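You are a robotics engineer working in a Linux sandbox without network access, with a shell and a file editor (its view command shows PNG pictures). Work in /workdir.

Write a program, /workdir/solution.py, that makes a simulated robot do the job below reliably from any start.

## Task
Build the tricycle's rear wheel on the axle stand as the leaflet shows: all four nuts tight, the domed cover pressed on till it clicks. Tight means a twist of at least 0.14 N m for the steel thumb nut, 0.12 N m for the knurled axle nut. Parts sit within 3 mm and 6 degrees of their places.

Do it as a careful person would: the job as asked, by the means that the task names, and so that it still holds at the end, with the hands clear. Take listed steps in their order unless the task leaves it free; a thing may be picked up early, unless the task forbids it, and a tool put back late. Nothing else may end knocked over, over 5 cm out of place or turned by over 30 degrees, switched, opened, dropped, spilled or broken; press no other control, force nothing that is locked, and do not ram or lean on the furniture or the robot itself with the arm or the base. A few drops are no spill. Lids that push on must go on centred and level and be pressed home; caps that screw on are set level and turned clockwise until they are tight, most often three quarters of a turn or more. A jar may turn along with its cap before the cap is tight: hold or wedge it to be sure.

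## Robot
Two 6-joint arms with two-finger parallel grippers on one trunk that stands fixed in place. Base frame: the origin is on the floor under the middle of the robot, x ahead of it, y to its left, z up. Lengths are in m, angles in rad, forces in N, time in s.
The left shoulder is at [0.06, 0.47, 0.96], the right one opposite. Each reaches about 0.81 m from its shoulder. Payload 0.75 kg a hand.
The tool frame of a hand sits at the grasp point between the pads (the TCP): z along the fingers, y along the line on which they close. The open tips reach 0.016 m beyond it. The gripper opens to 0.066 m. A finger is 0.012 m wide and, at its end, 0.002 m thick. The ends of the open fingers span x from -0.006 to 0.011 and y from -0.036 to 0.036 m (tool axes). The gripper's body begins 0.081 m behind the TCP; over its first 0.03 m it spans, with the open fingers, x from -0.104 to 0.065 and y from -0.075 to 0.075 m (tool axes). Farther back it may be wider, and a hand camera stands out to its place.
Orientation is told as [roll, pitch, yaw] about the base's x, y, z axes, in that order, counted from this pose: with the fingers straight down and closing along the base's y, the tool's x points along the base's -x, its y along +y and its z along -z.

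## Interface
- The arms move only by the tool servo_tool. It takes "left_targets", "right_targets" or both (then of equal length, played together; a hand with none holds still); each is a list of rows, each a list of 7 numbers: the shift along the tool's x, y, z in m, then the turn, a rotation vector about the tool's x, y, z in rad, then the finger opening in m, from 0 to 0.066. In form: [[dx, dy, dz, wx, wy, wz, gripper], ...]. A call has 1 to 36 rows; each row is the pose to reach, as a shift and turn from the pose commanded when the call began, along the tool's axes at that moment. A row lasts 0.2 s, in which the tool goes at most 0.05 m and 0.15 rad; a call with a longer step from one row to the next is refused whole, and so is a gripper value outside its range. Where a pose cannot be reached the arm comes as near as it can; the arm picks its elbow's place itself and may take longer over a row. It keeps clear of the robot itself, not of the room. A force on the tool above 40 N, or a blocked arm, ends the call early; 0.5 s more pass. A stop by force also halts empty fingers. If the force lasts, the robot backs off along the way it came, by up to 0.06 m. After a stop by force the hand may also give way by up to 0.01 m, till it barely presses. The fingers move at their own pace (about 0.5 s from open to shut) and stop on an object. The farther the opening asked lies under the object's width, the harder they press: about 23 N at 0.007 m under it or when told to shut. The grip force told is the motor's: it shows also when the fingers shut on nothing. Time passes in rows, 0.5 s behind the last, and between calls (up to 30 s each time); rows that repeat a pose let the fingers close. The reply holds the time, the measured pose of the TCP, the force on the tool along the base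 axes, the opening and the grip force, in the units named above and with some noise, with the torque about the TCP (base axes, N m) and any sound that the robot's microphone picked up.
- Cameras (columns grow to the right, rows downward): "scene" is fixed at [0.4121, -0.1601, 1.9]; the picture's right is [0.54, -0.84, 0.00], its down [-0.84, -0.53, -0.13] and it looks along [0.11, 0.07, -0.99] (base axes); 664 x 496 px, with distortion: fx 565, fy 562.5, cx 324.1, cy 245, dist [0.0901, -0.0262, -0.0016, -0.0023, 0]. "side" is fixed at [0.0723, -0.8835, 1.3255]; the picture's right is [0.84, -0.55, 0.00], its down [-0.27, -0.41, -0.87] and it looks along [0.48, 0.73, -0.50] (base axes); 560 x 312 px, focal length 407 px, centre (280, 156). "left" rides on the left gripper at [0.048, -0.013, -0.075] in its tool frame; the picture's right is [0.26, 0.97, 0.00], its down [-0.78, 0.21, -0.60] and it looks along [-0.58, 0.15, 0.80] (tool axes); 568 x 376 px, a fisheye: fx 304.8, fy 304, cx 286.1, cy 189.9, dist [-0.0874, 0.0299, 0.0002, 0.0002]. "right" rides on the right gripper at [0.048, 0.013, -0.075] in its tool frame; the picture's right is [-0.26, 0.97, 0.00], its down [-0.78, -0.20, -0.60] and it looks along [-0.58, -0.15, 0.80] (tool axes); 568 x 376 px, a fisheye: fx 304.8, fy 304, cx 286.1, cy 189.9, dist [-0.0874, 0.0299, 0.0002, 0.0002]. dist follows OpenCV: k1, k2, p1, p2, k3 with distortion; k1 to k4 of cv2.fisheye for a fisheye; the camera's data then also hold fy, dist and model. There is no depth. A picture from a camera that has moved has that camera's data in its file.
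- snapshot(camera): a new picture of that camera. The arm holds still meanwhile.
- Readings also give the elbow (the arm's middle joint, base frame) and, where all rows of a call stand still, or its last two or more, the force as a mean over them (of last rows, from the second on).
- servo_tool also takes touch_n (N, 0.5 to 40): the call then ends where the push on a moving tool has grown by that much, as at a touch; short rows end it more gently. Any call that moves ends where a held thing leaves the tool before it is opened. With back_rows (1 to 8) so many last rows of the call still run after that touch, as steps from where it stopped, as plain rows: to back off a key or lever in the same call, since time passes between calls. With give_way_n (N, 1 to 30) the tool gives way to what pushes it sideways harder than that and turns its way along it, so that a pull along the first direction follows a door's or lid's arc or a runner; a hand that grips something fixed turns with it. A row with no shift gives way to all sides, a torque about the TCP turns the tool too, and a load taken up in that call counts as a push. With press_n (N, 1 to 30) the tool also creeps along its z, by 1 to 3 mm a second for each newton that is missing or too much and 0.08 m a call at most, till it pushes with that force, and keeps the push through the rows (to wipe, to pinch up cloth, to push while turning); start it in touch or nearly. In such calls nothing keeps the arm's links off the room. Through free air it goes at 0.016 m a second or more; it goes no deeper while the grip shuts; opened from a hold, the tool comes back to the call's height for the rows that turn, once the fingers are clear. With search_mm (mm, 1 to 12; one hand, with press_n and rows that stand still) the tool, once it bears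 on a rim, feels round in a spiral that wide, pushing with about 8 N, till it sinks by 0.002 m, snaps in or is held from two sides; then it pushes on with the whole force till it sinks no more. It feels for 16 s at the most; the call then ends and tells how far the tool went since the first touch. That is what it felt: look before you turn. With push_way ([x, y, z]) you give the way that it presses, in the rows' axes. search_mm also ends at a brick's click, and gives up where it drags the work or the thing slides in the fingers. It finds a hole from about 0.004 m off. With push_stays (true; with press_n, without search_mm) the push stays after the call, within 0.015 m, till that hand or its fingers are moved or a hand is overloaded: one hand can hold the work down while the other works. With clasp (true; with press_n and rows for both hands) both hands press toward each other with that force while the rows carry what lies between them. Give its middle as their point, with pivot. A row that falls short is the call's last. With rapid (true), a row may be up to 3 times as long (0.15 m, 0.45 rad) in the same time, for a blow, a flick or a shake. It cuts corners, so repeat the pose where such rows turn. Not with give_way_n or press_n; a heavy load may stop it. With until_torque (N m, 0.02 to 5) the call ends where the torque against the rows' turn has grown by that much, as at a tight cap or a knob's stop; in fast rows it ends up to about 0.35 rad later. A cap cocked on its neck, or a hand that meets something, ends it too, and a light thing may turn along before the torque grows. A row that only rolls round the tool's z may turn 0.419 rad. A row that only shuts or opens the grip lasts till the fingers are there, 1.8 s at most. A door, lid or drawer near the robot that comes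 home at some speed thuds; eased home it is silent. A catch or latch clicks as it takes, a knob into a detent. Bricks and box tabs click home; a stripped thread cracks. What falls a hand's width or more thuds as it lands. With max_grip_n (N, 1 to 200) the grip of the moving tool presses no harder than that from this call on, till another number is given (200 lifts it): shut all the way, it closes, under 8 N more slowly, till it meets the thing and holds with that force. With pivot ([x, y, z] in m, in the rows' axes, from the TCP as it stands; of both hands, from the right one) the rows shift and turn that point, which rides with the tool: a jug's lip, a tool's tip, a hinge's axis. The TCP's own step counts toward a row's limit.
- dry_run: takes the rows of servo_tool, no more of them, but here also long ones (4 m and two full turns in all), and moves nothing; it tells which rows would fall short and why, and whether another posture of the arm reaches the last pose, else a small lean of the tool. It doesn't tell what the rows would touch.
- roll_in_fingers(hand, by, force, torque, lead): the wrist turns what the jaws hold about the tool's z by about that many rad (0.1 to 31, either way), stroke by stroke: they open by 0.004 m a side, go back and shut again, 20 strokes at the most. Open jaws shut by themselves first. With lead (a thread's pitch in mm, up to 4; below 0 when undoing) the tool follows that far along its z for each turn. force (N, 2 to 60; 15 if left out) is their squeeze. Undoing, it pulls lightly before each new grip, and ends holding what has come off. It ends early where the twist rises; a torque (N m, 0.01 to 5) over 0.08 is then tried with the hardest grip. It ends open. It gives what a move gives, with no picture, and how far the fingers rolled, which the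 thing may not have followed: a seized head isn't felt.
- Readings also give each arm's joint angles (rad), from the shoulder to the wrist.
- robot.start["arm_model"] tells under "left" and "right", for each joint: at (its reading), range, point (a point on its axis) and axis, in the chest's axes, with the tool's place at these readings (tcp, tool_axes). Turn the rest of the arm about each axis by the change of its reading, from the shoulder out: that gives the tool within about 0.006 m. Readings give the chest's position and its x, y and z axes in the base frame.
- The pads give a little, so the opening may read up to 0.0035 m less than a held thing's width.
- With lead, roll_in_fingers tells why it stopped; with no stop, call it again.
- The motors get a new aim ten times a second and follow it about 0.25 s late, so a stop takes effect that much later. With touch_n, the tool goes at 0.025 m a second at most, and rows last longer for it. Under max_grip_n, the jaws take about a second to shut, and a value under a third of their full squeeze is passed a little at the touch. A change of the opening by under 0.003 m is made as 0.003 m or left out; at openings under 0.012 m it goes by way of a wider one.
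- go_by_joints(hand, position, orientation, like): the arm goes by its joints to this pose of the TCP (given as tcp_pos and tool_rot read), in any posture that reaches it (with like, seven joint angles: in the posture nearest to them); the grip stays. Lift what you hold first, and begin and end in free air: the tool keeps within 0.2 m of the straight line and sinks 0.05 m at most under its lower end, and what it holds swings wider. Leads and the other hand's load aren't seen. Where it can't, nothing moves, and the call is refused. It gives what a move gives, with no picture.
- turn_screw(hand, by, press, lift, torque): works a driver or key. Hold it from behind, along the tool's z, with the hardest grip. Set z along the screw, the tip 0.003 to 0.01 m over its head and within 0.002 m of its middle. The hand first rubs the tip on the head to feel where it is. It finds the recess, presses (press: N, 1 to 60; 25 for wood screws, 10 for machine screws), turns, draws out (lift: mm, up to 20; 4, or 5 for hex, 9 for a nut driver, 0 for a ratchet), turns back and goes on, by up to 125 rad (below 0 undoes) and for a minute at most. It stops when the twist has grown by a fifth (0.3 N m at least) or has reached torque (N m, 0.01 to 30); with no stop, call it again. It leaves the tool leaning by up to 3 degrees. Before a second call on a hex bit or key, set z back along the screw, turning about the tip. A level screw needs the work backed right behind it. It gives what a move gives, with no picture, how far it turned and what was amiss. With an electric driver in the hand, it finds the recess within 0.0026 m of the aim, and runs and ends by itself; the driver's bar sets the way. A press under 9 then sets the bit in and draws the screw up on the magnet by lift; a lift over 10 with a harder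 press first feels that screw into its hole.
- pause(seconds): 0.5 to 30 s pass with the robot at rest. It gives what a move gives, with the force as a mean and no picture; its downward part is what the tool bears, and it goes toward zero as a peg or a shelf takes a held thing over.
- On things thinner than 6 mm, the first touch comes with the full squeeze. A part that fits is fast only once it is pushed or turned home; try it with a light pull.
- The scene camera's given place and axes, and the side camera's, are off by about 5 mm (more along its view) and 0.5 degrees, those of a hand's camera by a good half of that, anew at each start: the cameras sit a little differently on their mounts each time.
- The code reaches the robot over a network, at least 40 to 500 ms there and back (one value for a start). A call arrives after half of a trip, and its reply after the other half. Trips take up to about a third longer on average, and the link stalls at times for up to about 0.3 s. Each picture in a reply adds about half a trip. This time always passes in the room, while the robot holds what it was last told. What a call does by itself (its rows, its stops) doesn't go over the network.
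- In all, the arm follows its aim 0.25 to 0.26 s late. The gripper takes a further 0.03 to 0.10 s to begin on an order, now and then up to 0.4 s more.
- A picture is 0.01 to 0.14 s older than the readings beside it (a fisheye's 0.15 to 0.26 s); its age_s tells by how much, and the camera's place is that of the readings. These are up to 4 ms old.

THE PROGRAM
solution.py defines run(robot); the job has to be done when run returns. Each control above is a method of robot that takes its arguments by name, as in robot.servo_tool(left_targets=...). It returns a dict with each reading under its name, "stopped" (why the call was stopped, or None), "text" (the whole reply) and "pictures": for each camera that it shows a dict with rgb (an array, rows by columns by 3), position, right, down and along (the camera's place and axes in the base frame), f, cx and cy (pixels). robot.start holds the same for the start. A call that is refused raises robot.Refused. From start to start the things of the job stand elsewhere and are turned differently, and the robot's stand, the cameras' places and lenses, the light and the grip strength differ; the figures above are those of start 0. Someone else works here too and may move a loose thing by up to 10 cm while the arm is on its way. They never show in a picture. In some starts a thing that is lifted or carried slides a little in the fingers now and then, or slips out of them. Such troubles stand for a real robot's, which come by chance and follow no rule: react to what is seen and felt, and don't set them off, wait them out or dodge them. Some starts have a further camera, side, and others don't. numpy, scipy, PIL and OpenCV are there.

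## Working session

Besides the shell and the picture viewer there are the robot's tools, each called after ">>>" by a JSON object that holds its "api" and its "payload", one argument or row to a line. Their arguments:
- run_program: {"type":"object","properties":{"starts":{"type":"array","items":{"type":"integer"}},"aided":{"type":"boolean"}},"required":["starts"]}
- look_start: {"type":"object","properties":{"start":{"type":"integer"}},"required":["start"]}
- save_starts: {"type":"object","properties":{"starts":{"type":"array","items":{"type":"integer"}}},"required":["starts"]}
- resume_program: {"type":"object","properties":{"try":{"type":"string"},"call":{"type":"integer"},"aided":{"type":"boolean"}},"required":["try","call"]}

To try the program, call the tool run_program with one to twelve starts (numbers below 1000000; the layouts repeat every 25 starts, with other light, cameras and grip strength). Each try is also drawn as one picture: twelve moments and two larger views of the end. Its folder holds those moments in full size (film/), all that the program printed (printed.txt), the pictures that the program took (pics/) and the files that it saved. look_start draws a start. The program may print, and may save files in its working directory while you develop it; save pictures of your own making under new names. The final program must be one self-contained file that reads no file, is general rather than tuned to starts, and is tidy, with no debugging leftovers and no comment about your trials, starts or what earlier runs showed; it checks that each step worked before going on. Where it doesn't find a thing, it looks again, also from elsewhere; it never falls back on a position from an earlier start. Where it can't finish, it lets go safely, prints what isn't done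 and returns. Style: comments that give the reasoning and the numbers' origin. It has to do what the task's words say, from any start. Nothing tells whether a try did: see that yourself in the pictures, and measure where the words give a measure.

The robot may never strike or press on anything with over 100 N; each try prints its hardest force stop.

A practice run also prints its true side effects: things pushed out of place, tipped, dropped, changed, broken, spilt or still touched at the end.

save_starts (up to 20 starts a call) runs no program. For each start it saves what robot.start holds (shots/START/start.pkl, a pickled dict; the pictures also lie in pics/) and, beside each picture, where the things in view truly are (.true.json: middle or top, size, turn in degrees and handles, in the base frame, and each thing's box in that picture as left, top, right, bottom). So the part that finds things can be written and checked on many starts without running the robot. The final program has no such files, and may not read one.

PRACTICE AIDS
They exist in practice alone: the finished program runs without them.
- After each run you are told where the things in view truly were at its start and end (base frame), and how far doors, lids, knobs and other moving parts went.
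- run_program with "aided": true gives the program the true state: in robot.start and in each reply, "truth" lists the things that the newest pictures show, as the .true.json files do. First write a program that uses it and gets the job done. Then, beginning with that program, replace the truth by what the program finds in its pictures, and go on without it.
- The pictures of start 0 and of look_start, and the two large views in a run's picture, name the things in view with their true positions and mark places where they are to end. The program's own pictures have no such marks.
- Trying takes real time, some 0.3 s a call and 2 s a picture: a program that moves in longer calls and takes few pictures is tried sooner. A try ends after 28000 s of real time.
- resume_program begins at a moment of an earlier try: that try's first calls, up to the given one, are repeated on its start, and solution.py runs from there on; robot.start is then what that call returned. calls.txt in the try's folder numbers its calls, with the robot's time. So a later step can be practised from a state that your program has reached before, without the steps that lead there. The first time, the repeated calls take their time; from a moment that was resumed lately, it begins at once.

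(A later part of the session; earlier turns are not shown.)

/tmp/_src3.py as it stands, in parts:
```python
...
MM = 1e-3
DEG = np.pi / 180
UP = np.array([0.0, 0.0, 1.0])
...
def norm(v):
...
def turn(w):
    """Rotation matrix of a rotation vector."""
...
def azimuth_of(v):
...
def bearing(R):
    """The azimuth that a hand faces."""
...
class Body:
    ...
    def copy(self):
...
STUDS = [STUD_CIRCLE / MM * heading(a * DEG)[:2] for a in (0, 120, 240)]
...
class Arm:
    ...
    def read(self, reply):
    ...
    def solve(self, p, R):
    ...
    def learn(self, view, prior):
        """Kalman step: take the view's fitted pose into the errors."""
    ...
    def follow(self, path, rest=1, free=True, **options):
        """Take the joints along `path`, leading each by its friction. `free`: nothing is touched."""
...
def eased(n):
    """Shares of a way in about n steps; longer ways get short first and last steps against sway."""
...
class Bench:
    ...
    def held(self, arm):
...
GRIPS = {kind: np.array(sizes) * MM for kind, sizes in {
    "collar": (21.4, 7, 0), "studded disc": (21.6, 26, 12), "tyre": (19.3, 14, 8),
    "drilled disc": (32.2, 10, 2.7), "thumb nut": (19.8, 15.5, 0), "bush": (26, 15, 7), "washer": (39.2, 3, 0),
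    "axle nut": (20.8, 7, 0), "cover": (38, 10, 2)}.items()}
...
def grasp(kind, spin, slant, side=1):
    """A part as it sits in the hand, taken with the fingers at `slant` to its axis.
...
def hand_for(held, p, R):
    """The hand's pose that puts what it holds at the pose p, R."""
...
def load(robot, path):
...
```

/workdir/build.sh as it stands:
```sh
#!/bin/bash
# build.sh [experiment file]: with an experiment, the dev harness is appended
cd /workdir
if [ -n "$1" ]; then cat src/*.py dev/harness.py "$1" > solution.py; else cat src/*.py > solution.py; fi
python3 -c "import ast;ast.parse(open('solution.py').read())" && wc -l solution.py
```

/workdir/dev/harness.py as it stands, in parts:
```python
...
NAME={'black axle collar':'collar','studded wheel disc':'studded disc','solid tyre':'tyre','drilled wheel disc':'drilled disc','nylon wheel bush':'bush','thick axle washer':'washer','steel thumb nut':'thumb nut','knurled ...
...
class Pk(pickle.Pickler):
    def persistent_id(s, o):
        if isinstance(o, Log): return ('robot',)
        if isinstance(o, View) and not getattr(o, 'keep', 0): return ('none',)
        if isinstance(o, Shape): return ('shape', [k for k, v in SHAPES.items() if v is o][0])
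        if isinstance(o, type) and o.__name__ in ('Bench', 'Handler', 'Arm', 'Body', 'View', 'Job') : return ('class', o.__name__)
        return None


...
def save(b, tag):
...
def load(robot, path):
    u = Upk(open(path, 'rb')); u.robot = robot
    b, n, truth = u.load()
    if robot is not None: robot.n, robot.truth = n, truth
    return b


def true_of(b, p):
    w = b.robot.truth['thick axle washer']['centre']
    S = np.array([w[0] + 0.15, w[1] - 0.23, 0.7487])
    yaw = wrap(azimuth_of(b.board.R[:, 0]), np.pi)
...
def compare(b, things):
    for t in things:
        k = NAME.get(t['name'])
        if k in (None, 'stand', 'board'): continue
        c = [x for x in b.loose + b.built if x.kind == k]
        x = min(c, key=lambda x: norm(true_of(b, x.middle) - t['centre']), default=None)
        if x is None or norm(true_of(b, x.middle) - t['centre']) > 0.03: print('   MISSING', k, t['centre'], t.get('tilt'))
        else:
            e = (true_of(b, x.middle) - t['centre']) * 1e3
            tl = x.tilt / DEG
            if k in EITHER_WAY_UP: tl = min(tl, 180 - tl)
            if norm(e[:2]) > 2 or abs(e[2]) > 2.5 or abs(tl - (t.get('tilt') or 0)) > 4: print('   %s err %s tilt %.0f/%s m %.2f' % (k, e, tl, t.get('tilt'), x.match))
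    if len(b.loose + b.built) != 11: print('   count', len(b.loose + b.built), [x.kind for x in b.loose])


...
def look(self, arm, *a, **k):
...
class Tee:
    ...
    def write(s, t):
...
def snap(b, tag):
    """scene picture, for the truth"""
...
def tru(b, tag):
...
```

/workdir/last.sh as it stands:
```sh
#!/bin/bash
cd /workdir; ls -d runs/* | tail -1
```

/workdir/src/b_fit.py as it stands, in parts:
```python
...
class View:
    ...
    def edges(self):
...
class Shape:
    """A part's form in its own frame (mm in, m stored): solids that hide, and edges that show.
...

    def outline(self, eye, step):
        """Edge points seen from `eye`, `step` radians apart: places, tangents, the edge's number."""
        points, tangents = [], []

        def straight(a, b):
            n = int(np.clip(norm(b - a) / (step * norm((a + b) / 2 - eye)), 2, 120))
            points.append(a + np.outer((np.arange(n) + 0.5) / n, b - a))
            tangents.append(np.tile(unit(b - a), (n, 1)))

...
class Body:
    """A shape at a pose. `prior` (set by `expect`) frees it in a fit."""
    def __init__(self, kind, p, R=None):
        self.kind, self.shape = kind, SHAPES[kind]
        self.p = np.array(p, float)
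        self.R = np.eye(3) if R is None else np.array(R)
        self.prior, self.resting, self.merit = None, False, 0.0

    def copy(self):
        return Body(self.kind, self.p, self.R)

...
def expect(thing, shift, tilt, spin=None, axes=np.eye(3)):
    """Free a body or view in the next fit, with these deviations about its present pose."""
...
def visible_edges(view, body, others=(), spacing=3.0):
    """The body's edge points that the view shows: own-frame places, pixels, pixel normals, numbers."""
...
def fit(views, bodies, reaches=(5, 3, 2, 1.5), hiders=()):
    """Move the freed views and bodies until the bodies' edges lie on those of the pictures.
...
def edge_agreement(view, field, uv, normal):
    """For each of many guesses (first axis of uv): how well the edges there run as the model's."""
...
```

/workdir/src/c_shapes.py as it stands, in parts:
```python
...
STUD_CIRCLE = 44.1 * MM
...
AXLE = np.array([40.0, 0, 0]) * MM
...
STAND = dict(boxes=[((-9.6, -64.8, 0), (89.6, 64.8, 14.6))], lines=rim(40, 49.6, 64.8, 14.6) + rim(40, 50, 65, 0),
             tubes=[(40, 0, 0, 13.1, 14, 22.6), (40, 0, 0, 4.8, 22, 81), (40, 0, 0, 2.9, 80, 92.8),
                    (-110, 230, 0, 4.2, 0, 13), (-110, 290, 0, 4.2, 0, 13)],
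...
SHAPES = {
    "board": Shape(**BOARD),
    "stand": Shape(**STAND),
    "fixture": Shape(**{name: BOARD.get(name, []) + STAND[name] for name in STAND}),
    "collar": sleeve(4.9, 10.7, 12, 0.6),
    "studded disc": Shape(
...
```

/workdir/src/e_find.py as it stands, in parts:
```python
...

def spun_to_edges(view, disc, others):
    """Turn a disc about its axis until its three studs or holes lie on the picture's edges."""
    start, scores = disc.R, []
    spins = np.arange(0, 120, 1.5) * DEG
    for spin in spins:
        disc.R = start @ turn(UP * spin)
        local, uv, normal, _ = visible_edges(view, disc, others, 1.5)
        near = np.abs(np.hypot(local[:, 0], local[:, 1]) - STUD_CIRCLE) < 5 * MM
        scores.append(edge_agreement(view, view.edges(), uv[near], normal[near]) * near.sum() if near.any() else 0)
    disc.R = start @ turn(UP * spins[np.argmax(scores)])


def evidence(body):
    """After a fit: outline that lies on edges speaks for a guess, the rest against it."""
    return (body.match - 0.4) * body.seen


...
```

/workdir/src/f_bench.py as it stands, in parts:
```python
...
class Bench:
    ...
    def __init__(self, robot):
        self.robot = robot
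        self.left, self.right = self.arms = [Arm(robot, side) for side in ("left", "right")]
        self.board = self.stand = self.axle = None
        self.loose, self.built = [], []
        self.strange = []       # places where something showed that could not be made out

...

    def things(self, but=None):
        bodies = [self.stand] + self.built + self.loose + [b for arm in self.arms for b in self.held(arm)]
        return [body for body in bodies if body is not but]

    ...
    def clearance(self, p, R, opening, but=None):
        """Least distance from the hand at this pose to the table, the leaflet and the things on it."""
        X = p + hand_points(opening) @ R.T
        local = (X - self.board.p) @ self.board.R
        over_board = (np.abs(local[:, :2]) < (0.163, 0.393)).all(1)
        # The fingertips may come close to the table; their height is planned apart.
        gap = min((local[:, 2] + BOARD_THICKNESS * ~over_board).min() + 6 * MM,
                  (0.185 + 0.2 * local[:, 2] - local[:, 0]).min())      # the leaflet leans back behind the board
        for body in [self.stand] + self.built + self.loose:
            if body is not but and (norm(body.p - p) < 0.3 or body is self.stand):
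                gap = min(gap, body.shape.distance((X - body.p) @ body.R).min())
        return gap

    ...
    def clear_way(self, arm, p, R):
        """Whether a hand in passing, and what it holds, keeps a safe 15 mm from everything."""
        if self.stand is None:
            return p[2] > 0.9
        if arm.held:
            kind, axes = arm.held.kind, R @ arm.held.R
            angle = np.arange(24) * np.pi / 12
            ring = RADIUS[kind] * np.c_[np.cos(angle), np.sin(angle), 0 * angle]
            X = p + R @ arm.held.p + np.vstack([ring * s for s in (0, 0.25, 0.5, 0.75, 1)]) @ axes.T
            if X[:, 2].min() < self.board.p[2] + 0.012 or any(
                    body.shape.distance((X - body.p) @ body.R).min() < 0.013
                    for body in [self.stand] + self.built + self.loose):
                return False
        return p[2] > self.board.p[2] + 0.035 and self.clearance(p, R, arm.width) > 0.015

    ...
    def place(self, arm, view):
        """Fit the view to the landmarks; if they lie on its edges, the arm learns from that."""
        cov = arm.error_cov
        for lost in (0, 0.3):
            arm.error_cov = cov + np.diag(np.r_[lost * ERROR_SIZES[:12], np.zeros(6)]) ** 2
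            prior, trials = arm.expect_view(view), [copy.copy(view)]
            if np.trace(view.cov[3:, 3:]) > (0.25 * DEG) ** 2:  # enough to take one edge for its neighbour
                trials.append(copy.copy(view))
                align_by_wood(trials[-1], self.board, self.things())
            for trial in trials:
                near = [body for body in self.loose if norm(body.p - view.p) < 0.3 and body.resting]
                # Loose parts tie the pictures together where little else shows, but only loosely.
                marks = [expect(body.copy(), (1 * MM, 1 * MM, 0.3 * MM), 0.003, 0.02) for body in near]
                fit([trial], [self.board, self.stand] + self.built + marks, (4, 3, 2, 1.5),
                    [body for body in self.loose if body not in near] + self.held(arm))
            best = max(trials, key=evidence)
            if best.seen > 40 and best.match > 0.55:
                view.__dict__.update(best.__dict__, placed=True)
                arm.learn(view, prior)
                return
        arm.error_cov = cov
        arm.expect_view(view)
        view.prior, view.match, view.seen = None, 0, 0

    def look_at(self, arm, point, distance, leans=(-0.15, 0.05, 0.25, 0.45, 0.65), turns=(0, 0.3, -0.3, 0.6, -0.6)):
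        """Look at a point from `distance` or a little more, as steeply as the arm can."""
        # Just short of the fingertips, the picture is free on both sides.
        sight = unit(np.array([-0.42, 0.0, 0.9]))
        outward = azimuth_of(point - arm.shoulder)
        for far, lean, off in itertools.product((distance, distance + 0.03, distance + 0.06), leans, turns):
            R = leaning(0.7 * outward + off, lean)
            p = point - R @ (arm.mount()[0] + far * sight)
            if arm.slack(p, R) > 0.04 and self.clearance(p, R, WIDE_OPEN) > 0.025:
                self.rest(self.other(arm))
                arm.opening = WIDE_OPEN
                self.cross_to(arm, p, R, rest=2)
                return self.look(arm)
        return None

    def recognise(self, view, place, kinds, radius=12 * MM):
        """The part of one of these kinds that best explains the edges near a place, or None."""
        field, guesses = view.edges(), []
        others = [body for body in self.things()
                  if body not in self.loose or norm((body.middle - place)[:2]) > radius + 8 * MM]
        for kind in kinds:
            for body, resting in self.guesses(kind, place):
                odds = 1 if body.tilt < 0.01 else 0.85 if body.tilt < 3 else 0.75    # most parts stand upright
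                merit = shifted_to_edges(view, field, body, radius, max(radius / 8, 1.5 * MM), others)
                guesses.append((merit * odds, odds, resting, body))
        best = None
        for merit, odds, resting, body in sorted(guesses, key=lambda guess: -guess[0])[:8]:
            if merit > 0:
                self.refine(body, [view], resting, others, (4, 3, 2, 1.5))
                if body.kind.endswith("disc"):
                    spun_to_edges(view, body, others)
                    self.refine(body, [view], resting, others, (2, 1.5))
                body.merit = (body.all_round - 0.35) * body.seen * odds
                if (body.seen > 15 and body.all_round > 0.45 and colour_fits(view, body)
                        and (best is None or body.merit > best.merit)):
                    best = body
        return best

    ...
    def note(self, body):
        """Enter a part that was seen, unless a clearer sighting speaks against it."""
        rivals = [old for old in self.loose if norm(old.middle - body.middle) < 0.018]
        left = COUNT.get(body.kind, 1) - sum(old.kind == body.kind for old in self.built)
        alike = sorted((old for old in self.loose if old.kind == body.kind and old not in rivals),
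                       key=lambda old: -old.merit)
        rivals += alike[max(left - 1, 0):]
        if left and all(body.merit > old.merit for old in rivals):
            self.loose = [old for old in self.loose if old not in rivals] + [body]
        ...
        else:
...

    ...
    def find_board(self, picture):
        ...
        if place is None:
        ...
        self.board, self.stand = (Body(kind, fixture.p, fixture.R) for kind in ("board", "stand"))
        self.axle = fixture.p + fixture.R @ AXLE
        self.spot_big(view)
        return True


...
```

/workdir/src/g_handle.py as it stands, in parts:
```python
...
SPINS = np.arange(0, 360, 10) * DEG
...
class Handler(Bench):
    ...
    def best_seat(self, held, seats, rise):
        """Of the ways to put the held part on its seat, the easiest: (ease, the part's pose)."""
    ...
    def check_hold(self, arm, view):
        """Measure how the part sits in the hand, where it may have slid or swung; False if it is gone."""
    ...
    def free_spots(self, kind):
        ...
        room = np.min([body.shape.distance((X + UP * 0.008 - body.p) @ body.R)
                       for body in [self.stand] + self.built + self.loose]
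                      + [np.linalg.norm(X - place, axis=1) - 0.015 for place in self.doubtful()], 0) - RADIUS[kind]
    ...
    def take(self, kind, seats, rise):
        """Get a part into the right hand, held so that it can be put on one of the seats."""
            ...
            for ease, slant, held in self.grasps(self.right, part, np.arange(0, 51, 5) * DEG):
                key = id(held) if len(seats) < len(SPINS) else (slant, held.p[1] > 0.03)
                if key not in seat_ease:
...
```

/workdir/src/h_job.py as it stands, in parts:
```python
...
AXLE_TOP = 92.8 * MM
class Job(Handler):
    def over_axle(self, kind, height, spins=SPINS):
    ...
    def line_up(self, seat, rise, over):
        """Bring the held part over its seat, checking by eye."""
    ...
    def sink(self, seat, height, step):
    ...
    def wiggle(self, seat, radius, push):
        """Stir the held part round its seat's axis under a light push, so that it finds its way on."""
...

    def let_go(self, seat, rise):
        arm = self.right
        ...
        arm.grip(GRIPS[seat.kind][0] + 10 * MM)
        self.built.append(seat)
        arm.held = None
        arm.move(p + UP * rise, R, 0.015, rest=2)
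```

```bash
cd /workdir; cat > tmp/j2.py <<'EOF'
import sys; sys.path.insert(0,'dev')
from lib3 import *
L=pickle.load(open('runs/018_start0/log.pkl','rb')); b=load(None,'runs/017_start0/state_tyre_done.pkl'); arm=b.right
j0=None
for e in L[:22]:
    r=e['rep']; j=np.array(r['right_joint angles']); arm.read(r)
    if j0 is None: j0=j; q0=arm.q.copy(); print(j,arm.q,r['right_tcp_pos'],r['right_tool_rot'],r['right_elbow']); r0=np.array(r['right_tool_rot']); e0=np.array(r['right_elbow'])
    print((j-j0)*1e3,(arm.q-q0)*1e3,(np.array(r['right_tool_rot'])-r0)*1e3,(np.array(r['right_elbow'])-e0)*1e3)
EOF
python3 tmp/j2.py | sed 's/  */ /g'
```

```text
[ 0.6 0.9 0. 1. 0. 0.6 -0.1] [ 0.6 1.1 0.8 0. 0.6 -0.1] [0.6429, -0.0999, 0.8837] [-0.054, -0.726, 0.652] [0.286, -0.3271, 1.108]
[0. 0. 0. 0. 0. 0. 0.] [0. 0. 0. 0. 0. 0.] [0. 0. 0.] [0. 0. 0.]
[ 0. 2. 0. -2. 4. 0. -1.] [ 0.9 1.5 -2.8 -1.1 1.4 1.6] [0. 0. 0.] [0. 0. 0.]
[ 0. 2. 0. -3. 4. 0. -1.] [ 1.1 1.7 -3.3 -1.3 1.6 1.9] [0. 0. 0.] [0. 0. 0.]
[ 0. 2. 0. -3. 4. 0. -1.] [ 1.2 0.8 -0.6 0. -2.2 0.2] [ 0. -2. 1.] [0. 0. 0.]
[ 0. 2. 0. -3. 4. 0. -1.] [ 1.3 1.1 -0.9 -0.1 -2.2 0.5] [ 0. -2. 1.] [0. 0. 0.]
[ 0. 2. 0. -3. 4. 0. -1.] [ 1.5 1.4 -1.4 -0.3 -2. 0.7] [ 0. -2. 1.] [0. 0. 0.]
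[ 0. 2. 0. -3. 4. 0. -1.] [ 1.3 0.9 -1.2 -0.1 -1.7 0.5] [ 0. -2. 1.] [0. 0. 0.]
[ 0. 4. 0. -3. 4. 0. -1.] [ 1.5 1.3 -1.5 -0.3 -1.7 0.7] [ 0. -2. 1.] [0. 1.1 0. ]
[ 0. 4. 0. -5. 4. 0. -1.] [ 1.4 1.5 -2. 1. -1.5 -1.2] [ 0. -2. 2.] [0. 1.1 0. ]
[ 0. 4. 0. -5. 4. 0. -1.] [ 1.6 1.5 -1.6 0.7 -1.9 -0.7] [ 0. -2. 2.] [0. 1.1 0. ]
[ 0. 4. 0. -5. 4. 0. -1.] [ 1.8 1.7 -2.1 0.5 -1.6 -0.5] [ 0. -2. 2.] [0. 1.1 0. ]
[ 0. 4. 0. -5. 9. 2. -7.] [ 1.4 2.9 -3.9 7.9 1.3 -7. ] [4. 0. 2.] [0. 1.1 0. ]
[ 0. 6. 0. -10. 7. 17. -7.] [ 1.6 5.8 -11.9 4.1 18.2 -4.2] [ 3. 12. 2.] [-0.1 1.1 -1. ]
[ 2. 7. 0. -12. 7. 17. -7.] [ 1.6 6. -11.8 4.1 18. -4.2] [ 3. 12. 2.] [-0.1 1.1 -1. ]
[ 2. 7. 0. -12. 4. 17. -5.] [ 1.9 6.8 -14.3 0.6 21.4 -2.8] [ 0. 14. 4.] [-0.1 1.1 -1. ]
[ 2. 7. 0. -12. 2. 21. -3.] [ 1.7 6.2 -12.5 0.7 21.2 -3.1] [ 0. 15. 4.] [-0.1 1.1 -1. ]
[ 2. 7. 0. -12. -2. 17. 2.] [ 2.2 7.5 -14.4 -5. 20.7 2.1] [-3. 14. 4.] [-0.1 1.1 -1. ]
[ 2. 7. 0. -12. -3. 17. 2.] [ 2.3 6.6 -11.9 -4.9 17. 2.1] [-3. 12. 4.] [-0.1 1.1 -1. ]
[ 2. 7. 0. -12. -3. 17. 2.] [ 2.5 6.9 -12.4 -5.1 17.3 2.4] [-3. 12. 4.] [-0.1 1.1 -1. ]
[ 2. 7. 0. -12. 0. 5. -3.] [ 2.2 7.6 -14.1 -0.9 6.3 -2. ] [-3. 0. 6.] [-0.1 1.1 -1. ]
[ 2. 7. 0. -12. 2. 5. -3.] [ 2.6 7.3 -12.8 -1.3 5.4 -1.4] [-3. 0. 6.] [-0.1 1.1 -1. ]
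[ 2. 7. 0. -12. 4. 3. -3.] [ 2.9 7.3 -12.4 1.5 3.1 -1.9] [ 0. -2. 4.] [-0.1 1.1 -1. ]
```

```bash
cd /workdir; python3 - <<'EOF'
s=open('src/b_fit.py').read()
s=s.replace('''    def outline(self''','''    def add(self, other, place):
        """Take in another round part's shape, standing upright at `place`."""
        x, y, z = place
        for name, shift in (("tubes", (x, y, 0, 0, z, z)), ("rings", (x, y, 0, z)), ("walls", (x, y, 0, z, z)),
                            ("bends", (0, z, 0, 0))):
            setattr(self, name, np.vstack([getattr(self, name), getattr(other, name) + shift]))

    def outline(self''',1)
s=s.replace('''        self.kind, self.shape = kind, SHAPES[kind]''','''        self.kind, self.shape = kind, SHAPES.get(kind) or Shape()''')
s=s.replace('''        return Body(self.kind, self.p, self.R)''','''        return copy.copy(self)''')
open('src/b_fit.py','w').write(s)

s=open('src/f_bench.py').read()
s=s.replace("""        self.board = self.stand = self.axle = None
        self.loose, self.built = [], []""","""        self.board = self.stand = self.axle = None
        self.wheel = None       # all that is built, as one body that can spin on the axle
        self.loose, self.built = [], []     # the loose parts; the kinds of the built ones""")
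s=s.replace('''    def things(self, but=None):
        bodies = [self.stand] + self.built + self.loose +''','''    def standing(self):
        return [self.stand] + [self.wheel] * bool(self.built) + self.loose

    def things(self, but=None):
        bodies = self.standing() +''')
s=s.replace("for body in [self.stand] + self.built + self.loose:","for body in self.standing():")
s=s.replace("for body in [self.stand] + self.built + self.loose):","for body in self.standing()):")
s=s.replace("""                fit([trial], [self.board, self.stand] + self.built + marks, (4, 3, 2, 1.5),
""","""                trial.wheel = [self.wheel_in(trial)] if self.built else []
                fit([trial], [self.board, self.stand] + trial.wheel + marks, (4, 3, 2, 1.5),
""")
s=s.replace("""                arm.learn(view, prior)
                return
""","""                arm.learn(view, prior)
                self.wheel, = view.wheel or [self.wheel]
                return
""")
s=s.replace('''    def look_at(''','''    def wheel_in(self, view):
        """The wheel, ready for a fit: it has a little play on the axle, and spins at a touch."""
        wheel = self.wheel.copy()
        wheel.p, wheel.R = self.axle, turn(UP * azimuth_of(wheel.R[:, 0]))
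        if "studded disc" in self.built and norm(view.p - self.axle) < 0.3:
            spun_to_edges(view, wheel, self.things(self.wheel), np.arange(-12, 12.1, 1.5) * DEG)
        return expect(wheel, 0.3 * MM, 0.004, 0.02)

    def look_at(''')
s=s.replace("spun_to_edges(view, body, others)\n","spun_to_edges(view, body, others, np.arange(-60, 60, 1.5) * DEG)\n")
s=s.replace("sum(old.kind == body.kind for old in self.built)","self.built.count(body.kind)")
s=s.replace("""        self.axle = fixture.p + fixture.R @ AXLE
""","""        self.axle = fixture.p + fixture.R @ AXLE
        self.wheel = Body("wheel", self.axle)
""")
open('src/f_bench.py','w').write(s)

s=open('src/e_find.py').read()
a=s.index("def spun_to_edges"); z=s.index("def evidence")
s=s[:a]+'''def spun_to_edges(view, disc, others, spins):
    """Turn a disc by that one of `spins` which lays its three studs or holes on the picture's edges."""
    start, scores = disc.R, []
    for spin in spins:
        disc.R = start @ turn(UP * spin)
        local, uv, normal, _ = visible_edges(view, disc, others, 2)
        near = np.abs(np.hypot(local[:, 0], local[:, 1]) - STUD_CIRCLE) < 11 * MM
        agreement = edge_agreement(view, view.edges(), uv[near], normal[near]) if near.any() else 0
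        scores.append((agreement - 0.05) * near.sum() * (1 - 0.1 * abs(spin) / spins[-1]))
    if max(scores) > 4:
        start = start @ turn(UP * spins[np.argmax(scores)])
    disc.R = start


'''+s[z:]
open('src/e_find.py','w').write(s)

s=open('src/g_handle.py').read()
s=s.replace("for body in [self.stand] + self.built + self.loose]","for body in self.standing()]")
open('src/g_handle.py','w').write(s)

s=open('src/h_job.py').read()
s=s.replace("        self.built.append(seat)\n","        self.enter(seat)\n")
s=s.replace('''    def let_go''','''    def enter(self, seat):
        """Count a part as built."""
        if seat.kind == "studded disc":
            self.wheel.R = seat.R
        self.wheel.shape.add(seat.shape, (seat.p - self.wheel.p) @ self.wheel.R)
        self.built.append(seat.kind)

    def let_go''')
open('src/h_job.py','w').write(s)

s=open('dev/harness.py').read()
s=s.replace("if isinstance(o, Shape): return ('shape', [k for k, v in SHAPES.items() if v is o][0])","if isinstance(o, Shape) and any(v is o for v in SHAPES.values()): return ('shape', [k for k, v in SHAPES.items() if v is o][0])")
s=s.replace("('Bench', 'Handler',","('Shape', 'Bench', 'Handler',")
s=s.replace("c = [x for x in b.loose + b.built if x.kind == k]","c = [x for x in b.loose if x.kind == k]")
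s=s.replace("    if robot is not None: robot.n, robot.truth = n, truth\n","""    if robot is not None: robot.n, robot.truth = n, truth
    if not hasattr(b, 'wheel'):
        old, b.built, b.wheel = b.built, [], Body('wheel', b.axle)
        for x in old:
            if x.kind == 'tyre': x.p[2] = b.axle[2] + 39.4 * MM
            b.enter(x)
""")
open('dev/harness.py','w').write(s)
s=open('src/c_shapes.py').read()
s=s.replace("(40, 0, 0, 13.1, 14, 22.6)","(40, 0, 0, 13.1, 14, 23.4)")
open('src/c_shapes.py','w').write(s)
EOF
cat > exp/e7.py <<'EOF'

def go(robot):
    b = load(robot, '/workdir/runs/017_start0/state_tyre_done.pkl')
    arm = b.right
    print('spin', azimuth_of(b.wheel.R[:, 0]) / DEG)
    b.look_at(arm, b.axle + UP * 0.05, 0.17)
    print('spin', azimuth_of(b.wheel.R[:, 0]) / DEG, (b.wheel.p - b.axle) / MM)
    H = 48.3 * MM
    def seats(): return b.over_axle('drilled disc', H, azimuth_of(b.wheel.R[:, 0]) + np.array([0, 120, 240]) * DEG)
    rise = 19.4 * MM
    over = AXLE_TOP - H + 14 * MM
    b.take('drilled disc', seats(), over)
    save(b, 'dd_held')
    ease, seat = b.best_seat(arm.held, seats(), over)
    print('ease', ease); assert ease > 0
    b.line_up(seat, rise, over)
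    print('spin', azimuth_of(b.wheel.R[:, 0]) / DEG, azimuth_of(seat.R[:, 0]) / DEG)
    for h in [10 * MM, -3 * MM]:
        lag = b.sink(seat, h, 0.004)
        for k in range(3):
            if lag > 4.5 * MM:
                lag = b.wiggle(seat, 1.5 * MM, 6 * MM)
    b.check_hold(arm, b.look(arm)); tru(b, 'held')
    b.let_go(seat, 0.07)
    b.look(arm)
    snap(b, 'end')
    save(b, 'dd_done')
EOF
./build.sh exp/e7.py
```

```text
1701 solution.py
```

>>> {"api": "resume_program", "payload": {
  "try": "017_start0",
  "call": 177,
  "aided": true
}}

```text
start 0: the program ran to its end; ended at 535 s after 142 calls; force stops 0; side effects: none; picture: runs/019_start0/film.png
truly, at the start (base frame, m): black axle collar middle [0.509, 0.331, 0.746], turned 153.0 degrees; studded wheel disc middle [0.706, -0.311, 0.765], turned 179.0 degrees; solid tyre middle [0.671, 0.221, 0.76], turned -178.0 degrees; drilled wheel disc middle [0.532, -0.495, 0.756], turned -87.0 degrees; nylon wheel bush middle [0.531, 0.243, 0.758], turned -22.0 degrees; thick axle washer middle [0.49, 0.13, 0.759], turned -90.0 degrees; steel thumb nut middle [0.476, -0.13, 0.759], turned -173.0 degrees; steel thumb nut middle [0.473, -0.091, 0.759], turned -1.0 degrees; steel thumb nut middle [0.536, -0.304, 0.759], turned 66.0 degrees; knurled axle nut middle [0.479, 0.049, 0.755], turned 79.0 degrees; domed axle cover middle [0.452, -0.031, 0.759], turned 21.0 degrees
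truly, at the end (base frame, m): studded wheel disc middle [0.64, -0.099, 0.801], turned 131.0 degrees; solid tyre middle [0.64, -0.1, 0.799], turned 109.0 degrees; drilled wheel disc middle [0.682, -0.458, 0.757], turned 21.0 degrees; nylon wheel bush middle [0.531, 0.243, 0.758], turned -22.0 degrees; thick axle washer middle [0.49, 0.13, 0.759], turned -90.0 degrees; steel thumb nut middle [0.476, -0.13, 0.759], turned -173.0 degrees; steel thumb nut middle [0.473, -0.091, 0.759], turned -1.0 degrees; steel thumb nut middle [0.536, -0.304, 0.759], turned 66.0 degrees; knurled axle nut middle [0.479, 0.049, 0.755], turned 79.0 degrees; domed axle cover middle [0.452, -0.031, 0.759], turned 21.0 degrees; yellow duster middle [0.818, -0.674, 0.76], its own corners [[0.876, -0.642, 0.741], [0.915, -0.72, 0.741], [0.822, -0.648, 0.787], [0.76, -0.6, 0.741]], 21% lying open; axle stand middle [0.64, -0.099, 0.795], turned -90.0 degrees; wheel board middle [0.6, -0.1, 0.752], turned -90.0 degrees; wheel leaflet middle [0.926, -0.171, 0.873], turned -93.0 degrees
! crashed <run_path>.Trouble: the drilled disc could not be picked up
```

```bash
cd /workdir; d=$(./last.sh); echo $d; cat $d/out.txt; python3 tmp/vw.py $d 150 999 3 0.92 0,0,568,330
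```

```text
runs/019_start0
spin -16.6663840550025
spin -17.778991060988687 [-0.3  0.  -0.7]
relay drilled disc right merit 2.40 slant 30
pick drilled disc moved [-0.3  0.   0.2] match 0.68 tilt 8.0
  at [ 0.1  0.9 -0.5] [ 0.1 -0.2  0.2]
  width 31.4 of 32.2 22.9 [-0.9 -0.6 -0.2]
  hold: match 0.65/0.60 n 351 shift [ 0.5 -0.2 -0.2] turn [ 0.1 -0.6  0.4] width 31.4
    est-truth [ 0.2 -1.3  0.7] tilt 7.9/7
  hold: match 0.74/0.69 n 351 shift [ 0.1 -0.  -0.1] turn [-0.2 -0.  -0. ] width 31.4
    est-truth [ 0.4 -1.7  0.1] tilt 0.5/0
  down [ 0.4 -0.3  0.7]
relay drilled disc right merit 2.12 slant 30
pick drilled disc moved [ 0.2  0.4 -0.1] match 0.65 tilt 0.1
  at [-0.8  0.4 -0.9] [ 0.1 -0.1  0. ]
  width 31.4 of 32.2 23.1 [-0.  -0.2  0.1]
  hold: match 0.72/0.67 n 352 shift [ 0.1 -0.2  0.2] turn [0.2 0.3 0.5] width 31.4
    est-truth [ 0.5 -1.4  0.5] tilt 1.6/1
  hold: match 0.75/0.69 n 352 shift [-0. -0.  0.] turn [0.  0.1 0.1] width 31.4
    est-truth [ 0.4 -0.9 -0.2] tilt 0.2/1
  down [0.2 0.9 0.6]
relay drilled disc right merit 2.13 slant 30
pick drilled disc moved [ 0.   0.1 -0.2] match 0.69 tilt 0.2
  at [-0.4  0.1 -0.5] [ 0.2 -0.  -0.1]
  width 31.4 of 32.2 22.9 [-0.  -0.9  0.3]
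  hold: match 0.68/0.66 n 358 shift [ 0.8 -0.2  0.1] turn [0.2 0.  0.3] width 31.4
    est-truth [ 0.1 -1.1  0.1] tilt 0.9/1
  hold: match 0.75/0.70 n 358 shift [ 0.1 -0.  -0.1] turn [0.1 0.5 0.3] width 31.4
    est-truth [ 0.4 -1.3  0.7] tilt 0.8/0
  down [-1.   0.7  0.5]
relay drilled disc right merit 2.14 slant 30
pick drilled disc moved [-0. -0.  0.] match 0.71 tilt 0.1
  at [-0.8  0.6 -0.5] [ 0.1  0.1 -0.2]
  width 31.4 of 32.2 22.7 [ 0.5 -1.1  1. ]
  hold: match 0.72/0.67 n 352 shift [ 0.8 -0.2  0.4] turn [0.3 0.4 0.4] width 31.4
    est-truth [-0.4 -1.4  0.7] tilt 0.9/0
  hold: match 0.74/0.67 n 354 shift [ 0. -0.  0.] turn [0.1 0.1 0.1] width 31.4
    est-truth [-0.2 -1.2  0.9] tilt 0.3/0
  down [-0.1  0.   0.5]
relay drilled disc right merit 2.12 slant 30
pick drilled disc moved [-0.  0. -0.] match 0.71 tilt 0.2
  at [-1.   0.5 -0.7] [-0.  -0.1  0. ]
  width 31.4 of 32.2 22.9 [-0.4  0.9  0.3]
  hold: match 0.73/0.68 n 353 shift [-0.3 -0.2  0. ] turn [-0.1  0.4  0.4] width 31.4
    est-truth [-0.7 -1.6  1. ] tilt 1.3/1
  hold: match 0.74/0.69 n 353 shift [-0.  0.  0.] turn [-0.1  0.2  0. ] width 31.4
    est-truth [-0.5 -1.3  0.8] tilt 0.5/0
  down [-0.1 -0.3  0.6]
relay drilled disc right merit 2.11 slant 30
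pick drilled disc moved [0.1 0.1 0.2] match 0.69 tilt 0.2
  at [ 0.9 -0.5 -0.3] [ 0.1  0.3 -0. ]
  width 31.4 of 32.2 23.3 [ 0.9 -0.6 -0.1]
  hold: match 0.70/0.63 n 359 shift [ 0.9 -0.2 -0.4] turn [-0.2  0.4 -0.1] width 31.4
    est-truth [-0.7 -2.1  0.7] tilt 1.1/1
  hold: match 0.71/0.66 n 358 shift [ 0.  0. -0.] turn [0.1 0.  0.2] width 31.4
    est-truth [-0.9 -1.7  0.3] tilt 0.3/1
  down [-0.3  0.6  0.5]
relay drilled disc right merit 2.11 slant 30
pick drilled disc moved [-0.   0.1 -0.1] match 0.69 tilt 0.4
  at [ 0.4  0.7 -0.3] [-0.2  0.2  0.3]
  width 31.4 of 32.2 23.0 [ 0.5 -0.4  0. ]
  hold: match 0.67/0.64 n 356 shift [ 0.4 -0.1 -0.2] turn [0.1 0.2 0.3] width 31.4
    est-truth [-0.7 -2.1  0.6] tilt 0.7/1
  hold: match 0.75/0.71 n 354 shift [-0.1 -0.  -0.2] turn [-0.   0.6  0.2] width 31.4
    est-truth [-1.  -2.6  0.3] tilt 1.1/1
  down [0.3 0.7 1. ]
relay drilled disc right merit 2.11 slant 30
pick drilled disc moved [-0.   0.1 -0.1] match 0.71 tilt 0.3
  at [ 0.2  1.5 -0.6] [-0.1 -0.2  0.3]
  width 31.2 of 32.2 22.9 [ 0.4 -1.5  0.1]
  hold: match 0.71/0.65 n 357 shift [ 1.  -0.2  0.2] turn [-0.3  0.2 -0.3] width 31.2
    est-truth [-1.5 -2.2  0.6] tilt 0.4/0
  hold: match 0.74/0.69 n 357 shift [ 0. -0.  0.] turn [-0.  0.  0.] width 31.0
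    est-truth [-1.1 -2.3  1.2] tilt 0.5/0
  down [ 1.6 -0.8  1.3]
Traceback (most recent call last):
  File "solution.py", line 1632, in run
    go(robot)
    ~~^^^^^^^
  File "solution.py", line 1686, in go
    b.take('drilled disc', seats(), over)
    ~~~~~~^^^^^^^^^^^^^^^^^^^^^^^^^^^^^^^
  File "solution.py", line 1443, in take
    raise Trouble(f"the {kind} could not be picked up")
<run_path>.Trouble: the drilled disc could not be picked up
! crashed <run_path>.Trouble: the drilled disc could not be picked up
end: calls 319 t=535 cpu=23
```

```bash
cd /workdir; python3 - <<'EOF'
s=open('src/g_handle.py').read()
s=s.replace("key = id(held) if len(seats) < len(SPINS) else (slant, held.p[1] > 0.03)","key = (slant, held.p[1] > 0.03, bearing(held.R.T) if kind.endswith(\"disc\") else 0)")
open('src/g_handle.py','w').write(s)
EOF
./build.sh exp/e7.py
```

```text
1701 solution.py
```

>>> {"api": "resume_program", "payload": {
  "try": "017_start0",
  "call": 177,
  "aided": true
}}

```text
start 0: the program ran to its end; ended at 373 s after 32 calls; force stops 0; side effects: none; picture: runs/020_start0/film.png
truly, at the start (base frame, m): black axle collar middle [0.509, 0.331, 0.746], turned 153.0 degrees; studded wheel disc middle [0.706, -0.311, 0.765], turned 179.0 degrees; solid tyre middle [0.671, 0.221, 0.76], turned -178.0 degrees; drilled wheel disc middle [0.532, -0.495, 0.756], turned -87.0 degrees; nylon wheel bush middle [0.531, 0.243, 0.758], turned -22.0 degrees; thick axle washer middle [0.49, 0.13, 0.759], turned -90.0 degrees; steel thumb nut middle [0.476, -0.13, 0.759], turned -173.0 degrees; steel thumb nut middle [0.473, -0.091, 0.759], turned -1.0 degrees; steel thumb nut middle [0.536, -0.304, 0.759], turned 66.0 degrees; knurled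 axle nut middle [0.479, 0.049, 0.755], turned 79.0 degrees; domed axle cover middle [0.452, -0.031, 0.759], turned 21.0 degrees
truly, at the end (base frame, m): studded wheel disc middle [0.641, -0.099, 0.801], turned 133.0 degrees; solid tyre middle [0.64, -0.099, 0.799], turned 111.0 degrees; drilled wheel disc middle [0.641, -0.099, 0.807], turned 14.0 degrees; nylon wheel bush middle [0.531, 0.243, 0.758], turned -22.0 degrees; thick axle washer middle [0.49, 0.13, 0.759], turned -90.0 degrees; steel thumb nut middle [0.476, -0.13, 0.759], turned -173.0 degrees; steel thumb nut middle [0.473, -0.091, 0.759], turned -1.0 degrees; steel thumb nut middle [0.536, -0.304, 0.759], turned 66.0 degrees; knurled axle nut middle [0.479, 0.049, 0.755], turned 79.0 degrees; domed axle cover middle [0.452, -0.031, 0.759], turned 21.0 degrees; axle stand middle [0.641, -0.099, 0.795], turned -90.0 degrees; wheel board middle [0.6, -0.1, 0.752], turned -90.0 degrees; wheel leaflet middle [0.926, -0.171, 0.873], turned -93.0 degrees
```

```bash
cd /workdir; d=$(./last.sh); echo $d; head -40 $d/out.txt; python3 tmp/vw.py $d 150 999 3 0.92 0,0,568,330
```

```text
runs/020_start0
spin -16.6663840550025
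spin -17.82004170747564 [-0.3 -0.  -0.7]
take drilled disc merit 0.44 slant 40
pick drilled disc moved [-0.1  0.1  0.2] match 0.72 tilt 8.0
  at [ 0.5  1.8 -0.9] [ 0.  -0.2  0.2]
  width 31.2 of 32.2 22.9 [ 0.3 -1.7 -0.4]
  hold: match 0.59/0.58 n 373 shift [ 1.7 -0.3 -0.6] turn [-0.2  0.1  0.2] width 31.2
    est-truth [-0.5 -0.6  0.1] tilt 8.5/8
== state dd_held at call 191, t=333, cpu=1
ease 0.4485563489674464
  hold: match 0.60/0.59 n 372 shift [ 0.  0. -0.] turn [-0.   0.1 -0. ] width 31.2
    est-truth [-0.5 -0.6  0.3] tilt 0.9/0
  [195] lined [-0.4 -1.2 25. ] tilt [-0.1  0.2  0.1] F [ 1.5 -0.5 -0.1] T [-6.6 13.8  1. ] w 31.2
  hold: match 0.61/0.59 n 373 shift [ 0. -0. -0.] turn [ 0.1 -0.   0.1] width 31.2
    est-truth [ 0.4 -0.5 -0.6] tilt 0.3/1
  [198] lined [-1.2 -4.1 20.1] tilt [-0.   0.2  0.1] F [ 4.8  1.  -3. ] T [ 2.8 -3.  -1. ] w 31.2
spin -17.801533022132602 102.17995829252435
  [199] sink 10 [ 2.7 -2.5 19.7] tilt [-0.5 -0.7 -0.1] F [-7.2 -1.1  4.2] T [ 2.3 12.8  2. ] w 31.0
  [200] wiggle [-0.5  0.1 11.9] tilt [-0.2  0.4 -0.1] F [-1.6 -0.4 -1.8] T [ -0.6 -10.3  -3. ] w 31.0
  [201] sink -3 [1.3 0.5 1.6] tilt [-0.1 -0.1 -0. ] F [-3.5  0.   2.3] T [ 4.1 17.6 -3. ] w 31.0
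  [202] wiggle [1.5 0.2 1.5] tilt [-0.  -0.1 -0.3] F [-3.8 -0.3  1.3] T [ 4.8 -1.8  1. ] w 31.0
  [203] wiggle [0.7 0.  1.5] tilt [-0.2 -0.1 -0.1] F [-4.4 -0.2  1.4] T [ 4.9 -9.1  9. ] w 31.0
  [204] wiggle [ 1.8 -0.1  1.4] tilt [-0.2  0.  -0.1] F [-5.8 -0.3  1.1] T [ 11.3 -12.    2. ] w 31.0
  hold: match 0.39/0.33 n 368 shift [-0.7  0.   0.4] turn [-0.1  0.2  0.1] width 31.0
    est-truth [ 0.6 -0.3 -0.5] tilt 0.2/0
  truth held studded disc [ 1.   1.  52.3] yaw 133.0 tilt 0 [36.3 68.3]
  truth held tyre [ 0.   1.  50.3] yaw 111.0 tilt 0 [39.3 61.3]
  truth held drilled disc [ 1.   1.  58.3] yaw 14.0 tilt 0 [50.3 66.3]
  truth end studded disc [ 1.   1.  52.3] yaw 133.0 tilt 0 [36.3 68.3]
  truth end tyre [ 0.   1.  50.3] yaw 111.0 tilt 0 [39.3 61.3]
  truth end drilled disc [ 1.   1.  58.3] yaw 14.0 tilt 0 [50.3 66.3]
== state dd_done at call 209, t=372, cpu=3
end: calls 209 t=372 cpu=3
```

```bash
cd /workdir; cat >> src/h_job.py <<'EOF'

    def around(self, nut, azimuth, slant):
        """The hand's pose on a nut, facing that way."""
        return hand_for(grasp(nut.kind, azimuth, slant), nut.p, np.eye(3))

    def sweep(self, nut, most=50 * DEG):
        """The slant at which the hand can swing widest round a nut: slant, first and last azimuth."""
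        best, outward = (0, 0, 0), azimuth_of(nut.p - self.right.shoulder)
        for slant in np.arange(25, 51, 5) * DEG:
            azimuths = outward + np.arange(most, -most - 0.01, -5 * DEG)
            free = [self.ease(self.right, *self.around(nut, a, slant), GRIPS[nut.kind][0] + 10 * MM, rise=5 * MM) > 0.1
                    for a in azimuths]
            print(slant / DEG, ''.join('.#'[int(f)] for f in free))
            for ok, run in itertools.groupby(zip(azimuths, free), key=lambda item: item[1]):
                run = [a for a, _ in run]
                if ok and run[0] - run[-1] > best[1] - best[2]:
                    best = (slant, run[0], run[-1])
        return best

    def swing_round(self, nut, slant, first, last, **options):
        arm = self.right
        n = int(abs(last - first) / 0.125) + 1
        return arm.follow([arm.solve(*self.around(nut, first + (last - first) * s, slant)) for s in eased(n)], **options)
EOF
cat >> dev/harness.py <<'EOF'

def nut_truth(b, nut, tag=''):
    for t in b.robot.last_truth:
        if NAME.get(t['name']) == nut.kind and norm((true_of(b, nut.middle) - t['centre'])[:2]) < 0.015:
            print('    nut', tag, (np.array(t['centre']) - true_of(b, nut.middle)) * 1e3, 'yaw', t['yaw'], 'tilt', t['tilt'], np.array(t['foot_top_z']) * 1e3 - 748.7,
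                  'wheel', [u['yaw'] for u in b.robot.last_truth if NAME.get(u['name']) == 'drilled disc'])
            return t
EOF
cat > exp/e8.py <<'EOF'

def go(robot):
    b = load(robot, '/workdir/runs/020_start0/state_dd_done.pkl')
    arm = b.right
    b.wheel.shape = Shape(); b.built = []
    for k, h in (('collar', 24.3), ('studded disc', 36.3), ('tyre', 39.4), ('drilled disc', 50.2)):
        b.enter(Body(k, b.wheel.p + UP * h * MM, b.wheel.R))
    def seats(i): return [Body('thumb nut', b.wheel.p + b.wheel.R @ np.r_[STUDS[i], 53] * MM, turn(UP * s)) for s in SPINS]
    i = min(range(3), key=lambda i: norm(seats(i)[0].p - arm.shoulder))
    for k in range(3): print(np.array(b.sweep(seats(k)[0])) / DEG)
    rise = 11 * MM
    b.take('thumb nut', seats(i), rise + 20 * MM)
    save(b, 'tn_held')
    ease, seat = b.best_seat(arm.held, seats(i), rise + 20 * MM)
    print('ease', ease); assert ease > 0
    b.line_up(seat, rise, rise + 20 * MM)
    b.check_hold(arm, b.look(arm)); nut_truth(b, seat)
    for h in [4 * MM, 0]:
        lag = b.sink(seat, h, 0.004)
        b.check_hold(arm, b.look(arm)); nut_truth(b, seat)
        if lag > 3.5 * MM:
            lag = b.wiggle(seat, 1.5 * MM, 6 * MM)
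            b.check_hold(arm, b.look(arm)); nut_truth(b, seat)
    b.seat = seat
    save(b, 'tn_on')
EOF
./build.sh exp/e8.py
```

```text
1729 solution.py
```

>>> {"api": "resume_program", "payload": {
  "try": "020_start0",
  "call": 209,
  "aided": true
}}

```text
start 0: the program ran to its end; ended at 416 s after 27 calls; force stops 0; side effects: wheel nut is still touched; picture: runs/021_start0/film.png
truly, at the start (base frame, m): black axle collar middle [0.509, 0.331, 0.746], turned 153.0 degrees; studded wheel disc middle [0.706, -0.311, 0.765], turned 179.0 degrees; solid tyre middle [0.671, 0.221, 0.76], turned -178.0 degrees; drilled wheel disc middle [0.532, -0.495, 0.756], turned -87.0 degrees; nylon wheel bush middle [0.531, 0.243, 0.758], turned -22.0 degrees; thick axle washer middle [0.49, 0.13, 0.759], turned -90.0 degrees; steel thumb nut middle [0.476, -0.13, 0.759], turned -173.0 degrees; steel thumb nut middle [0.473, -0.091, 0.759], turned -1.0 degrees; steel thumb nut middle [0.536, -0.304, 0.759], turned 66.0 degrees; knurled axle nut middle [0.479, 0.049, 0.755], turned 79.0 degrees; domed axle cover middle [0.452, -0.031, 0.759], turned 21.0 degrees
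truly, at the end (base frame, m): studded wheel disc middle [0.641, -0.099, 0.801], turned 137.0 degrees; solid tyre middle [0.641, -0.099, 0.799], turned 115.0 degrees; drilled wheel disc middle [0.641, -0.099, 0.807], turned 18.0 degrees; nylon wheel bush middle [0.531, 0.244, 0.758], turned -22.0 degrees; thick axle washer middle [0.49, 0.131, 0.759], turned -90.0 degrees; steel thumb nut middle [0.476, -0.129, 0.759], turned -173.0 degrees; steel thumb nut middle [0.611, -0.131, 0.817], turned -48.0 degrees; steel thumb nut middle [0.537, -0.303, 0.759], turned 66.0 degrees; knurled axle nut middle [0.479, 0.05, 0.755], turned 79.0 degrees; domed axle cover middle [0.452, -0.03, 0.759], turned 21.0 degrees; axle stand middle [0.641, -0.099, 0.795], turned -90.0 degrees; wheel board middle [0.6, -0.099, 0.752], turned -90.0 degrees; wheel leaflet middle [0.926, -0.171, 0.873], turned -93.0 degrees
```

```bash
cd /workdir; d=$(./last.sh); echo $d; head -70 $d/out.txt; python3 tmp/hv.py $d 220 999 4 1.0 80
```

```text
runs/021_start0
25.0 .....................
29.999999999999996 .....................
35.0 .....................
40.0 ........#..##........
45.0 ......###...##.......
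50.0 .......##...#........
[45.  50.6 40.6]
25.0 .....................
29.999999999999996 .....................
35.0 .........####........
40.0 ........########.....
45.0 ....#....###.........
50.0 ....#................
[40.  46.7 11.7]
25.0 .###################.
29.999999999999996 #####################
35.0 #####################
40.0 #####################
45.0 .######.......##.....
50.0 .######.......##.....
[ 30.   82.8 -17.2]
take thumb nut merit 0.82 slant 30
pick thumb nut moved [0.4 0.1 0.3] match 0.72 tilt 0.1
  at [-0.7 -1.4 -0.9] [-0.  -0.3  0.1]
  width 18.7 of 19.8 22.4 [0.  0.8 0.6]
  hold: match 0.83/0.78 n 101 shift [ 2.  -0.6 -0.4] turn [ 0.9 -0.7 -0.5] width 18.7
    est-truth [-0.3  0.5 -0.5] tilt 0.9/1
== state tn_held at call 221, t=392, cpu=2
ease 0.9680238168310196
  hold: match 0.80/0.75 n 102 shift [-0.4  0.1  0.2] turn [-0.4 -0.2  0.2] width 18.7
    est-truth [ 0.1 -0.4 -0.6] tilt 0.4/0
  [224] lined [-0.6 -0.1 16.8] tilt [-0.4  0.2  0.2] F [-3.1 -0.4  0.1] T [ 5.9  8.1 -4. ] w 18.7
  hold: match 0.78/0.76 n 102 shift [-0.2 -0.1  0.2] turn [ 0.8 -0.2 -0.4] width 18.7
    est-truth [-0.3 -0.5 -0. ] tilt 1.3/1
  [227] lined [ 0.8 -0.5 14.6] tilt [-0.3 -0.2  0.1] F [-1.8 -0.2  1.1] T [-0.9  0.5  3. ] w 18.7
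  hold: match 0.79/0.77 n 102 shift [-0.  0.  0.] turn [-0.   0.2  0. ] width 18.7
    est-truth [-0.8 -1.  -0.4] tilt 0.2/1
    nut  [ 1.8  1.  15. ] yaw -50.0 tilt 1 [68.3 88.3] wheel [14.0]
  [229] sink 4 [0.8 0.5 8.4] tilt [ 0.1 -0.  -0.2] F [-7.  -1.7  5.9] T [-4.8 11.9  2. ] w 18.7
  hold: match 0.74/0.67 n 102 shift [ 0.2  0.  -0.2] turn [-0.3  0.5  0.2] width 18.7
    est-truth [-0.2 -0.3 -0.6] tilt 0.7/1
    nut  [0.8 1.  9. ] yaw -50.0 tilt 1 [61.3 82.3] wheel [14.0]
  [231] wiggle [0.1 0.2 4.9] tilt [0.3 0.1 0. ] F [-3.4 -0.1  1.8] T [0.2 4.5 4. ] w 18.7
  hold: match 0.74/0.63 n 103 shift [-0.9  0.   0.6] turn [ 0.3  0.4 -0.1] width 18.7
    est-truth [-1.2 -1.2  0.6] tilt 0.4/1
    nut  [0.8 1.  5. ] yaw -48.0 tilt 1 [58.3 78.3] wheel [14.0]
  [233] sink 0 [ 0.  -0.3  4.7] tilt [-0.1  0.1  0. ] F [-8.9 -1.1 10.5] T [-4.8 20.   3. ] w 18.7
  hold: match 0.77/0.72 n 103 shift [-0.  0.  0.] turn [-0.2 -0.4  0.1] width 18.7
    est-truth [-0.6 -1.3 -0.1] tilt 0.3/0
    nut  [0.8 1.  5. ] yaw -48.0 tilt 0 [58.3 78.3] wheel [15.0]
  [235] wiggle [ 0.7 -3.1  4.5] tilt [ 0.3 -0.2 -0.2] F [-9.2 -1.5  4.7] T [1.4 0.4 7. ] w 18.7
  hold: match 0.75/0.65 n 102 shift [ 0.  0. -0.] turn [-0.2 -0.   0.1] width 18.7
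    est-truth [-0.6 -1.4 -0.1] tilt 0.5/1
    nut  [ 2.8 -1.   5. ] yaw -48.0 tilt 1 [58.3 78.3] wheel [18.0]
== state tn_on at call 236, t=416, cpu=5
end: calls 236 t=416 cpu=5
```

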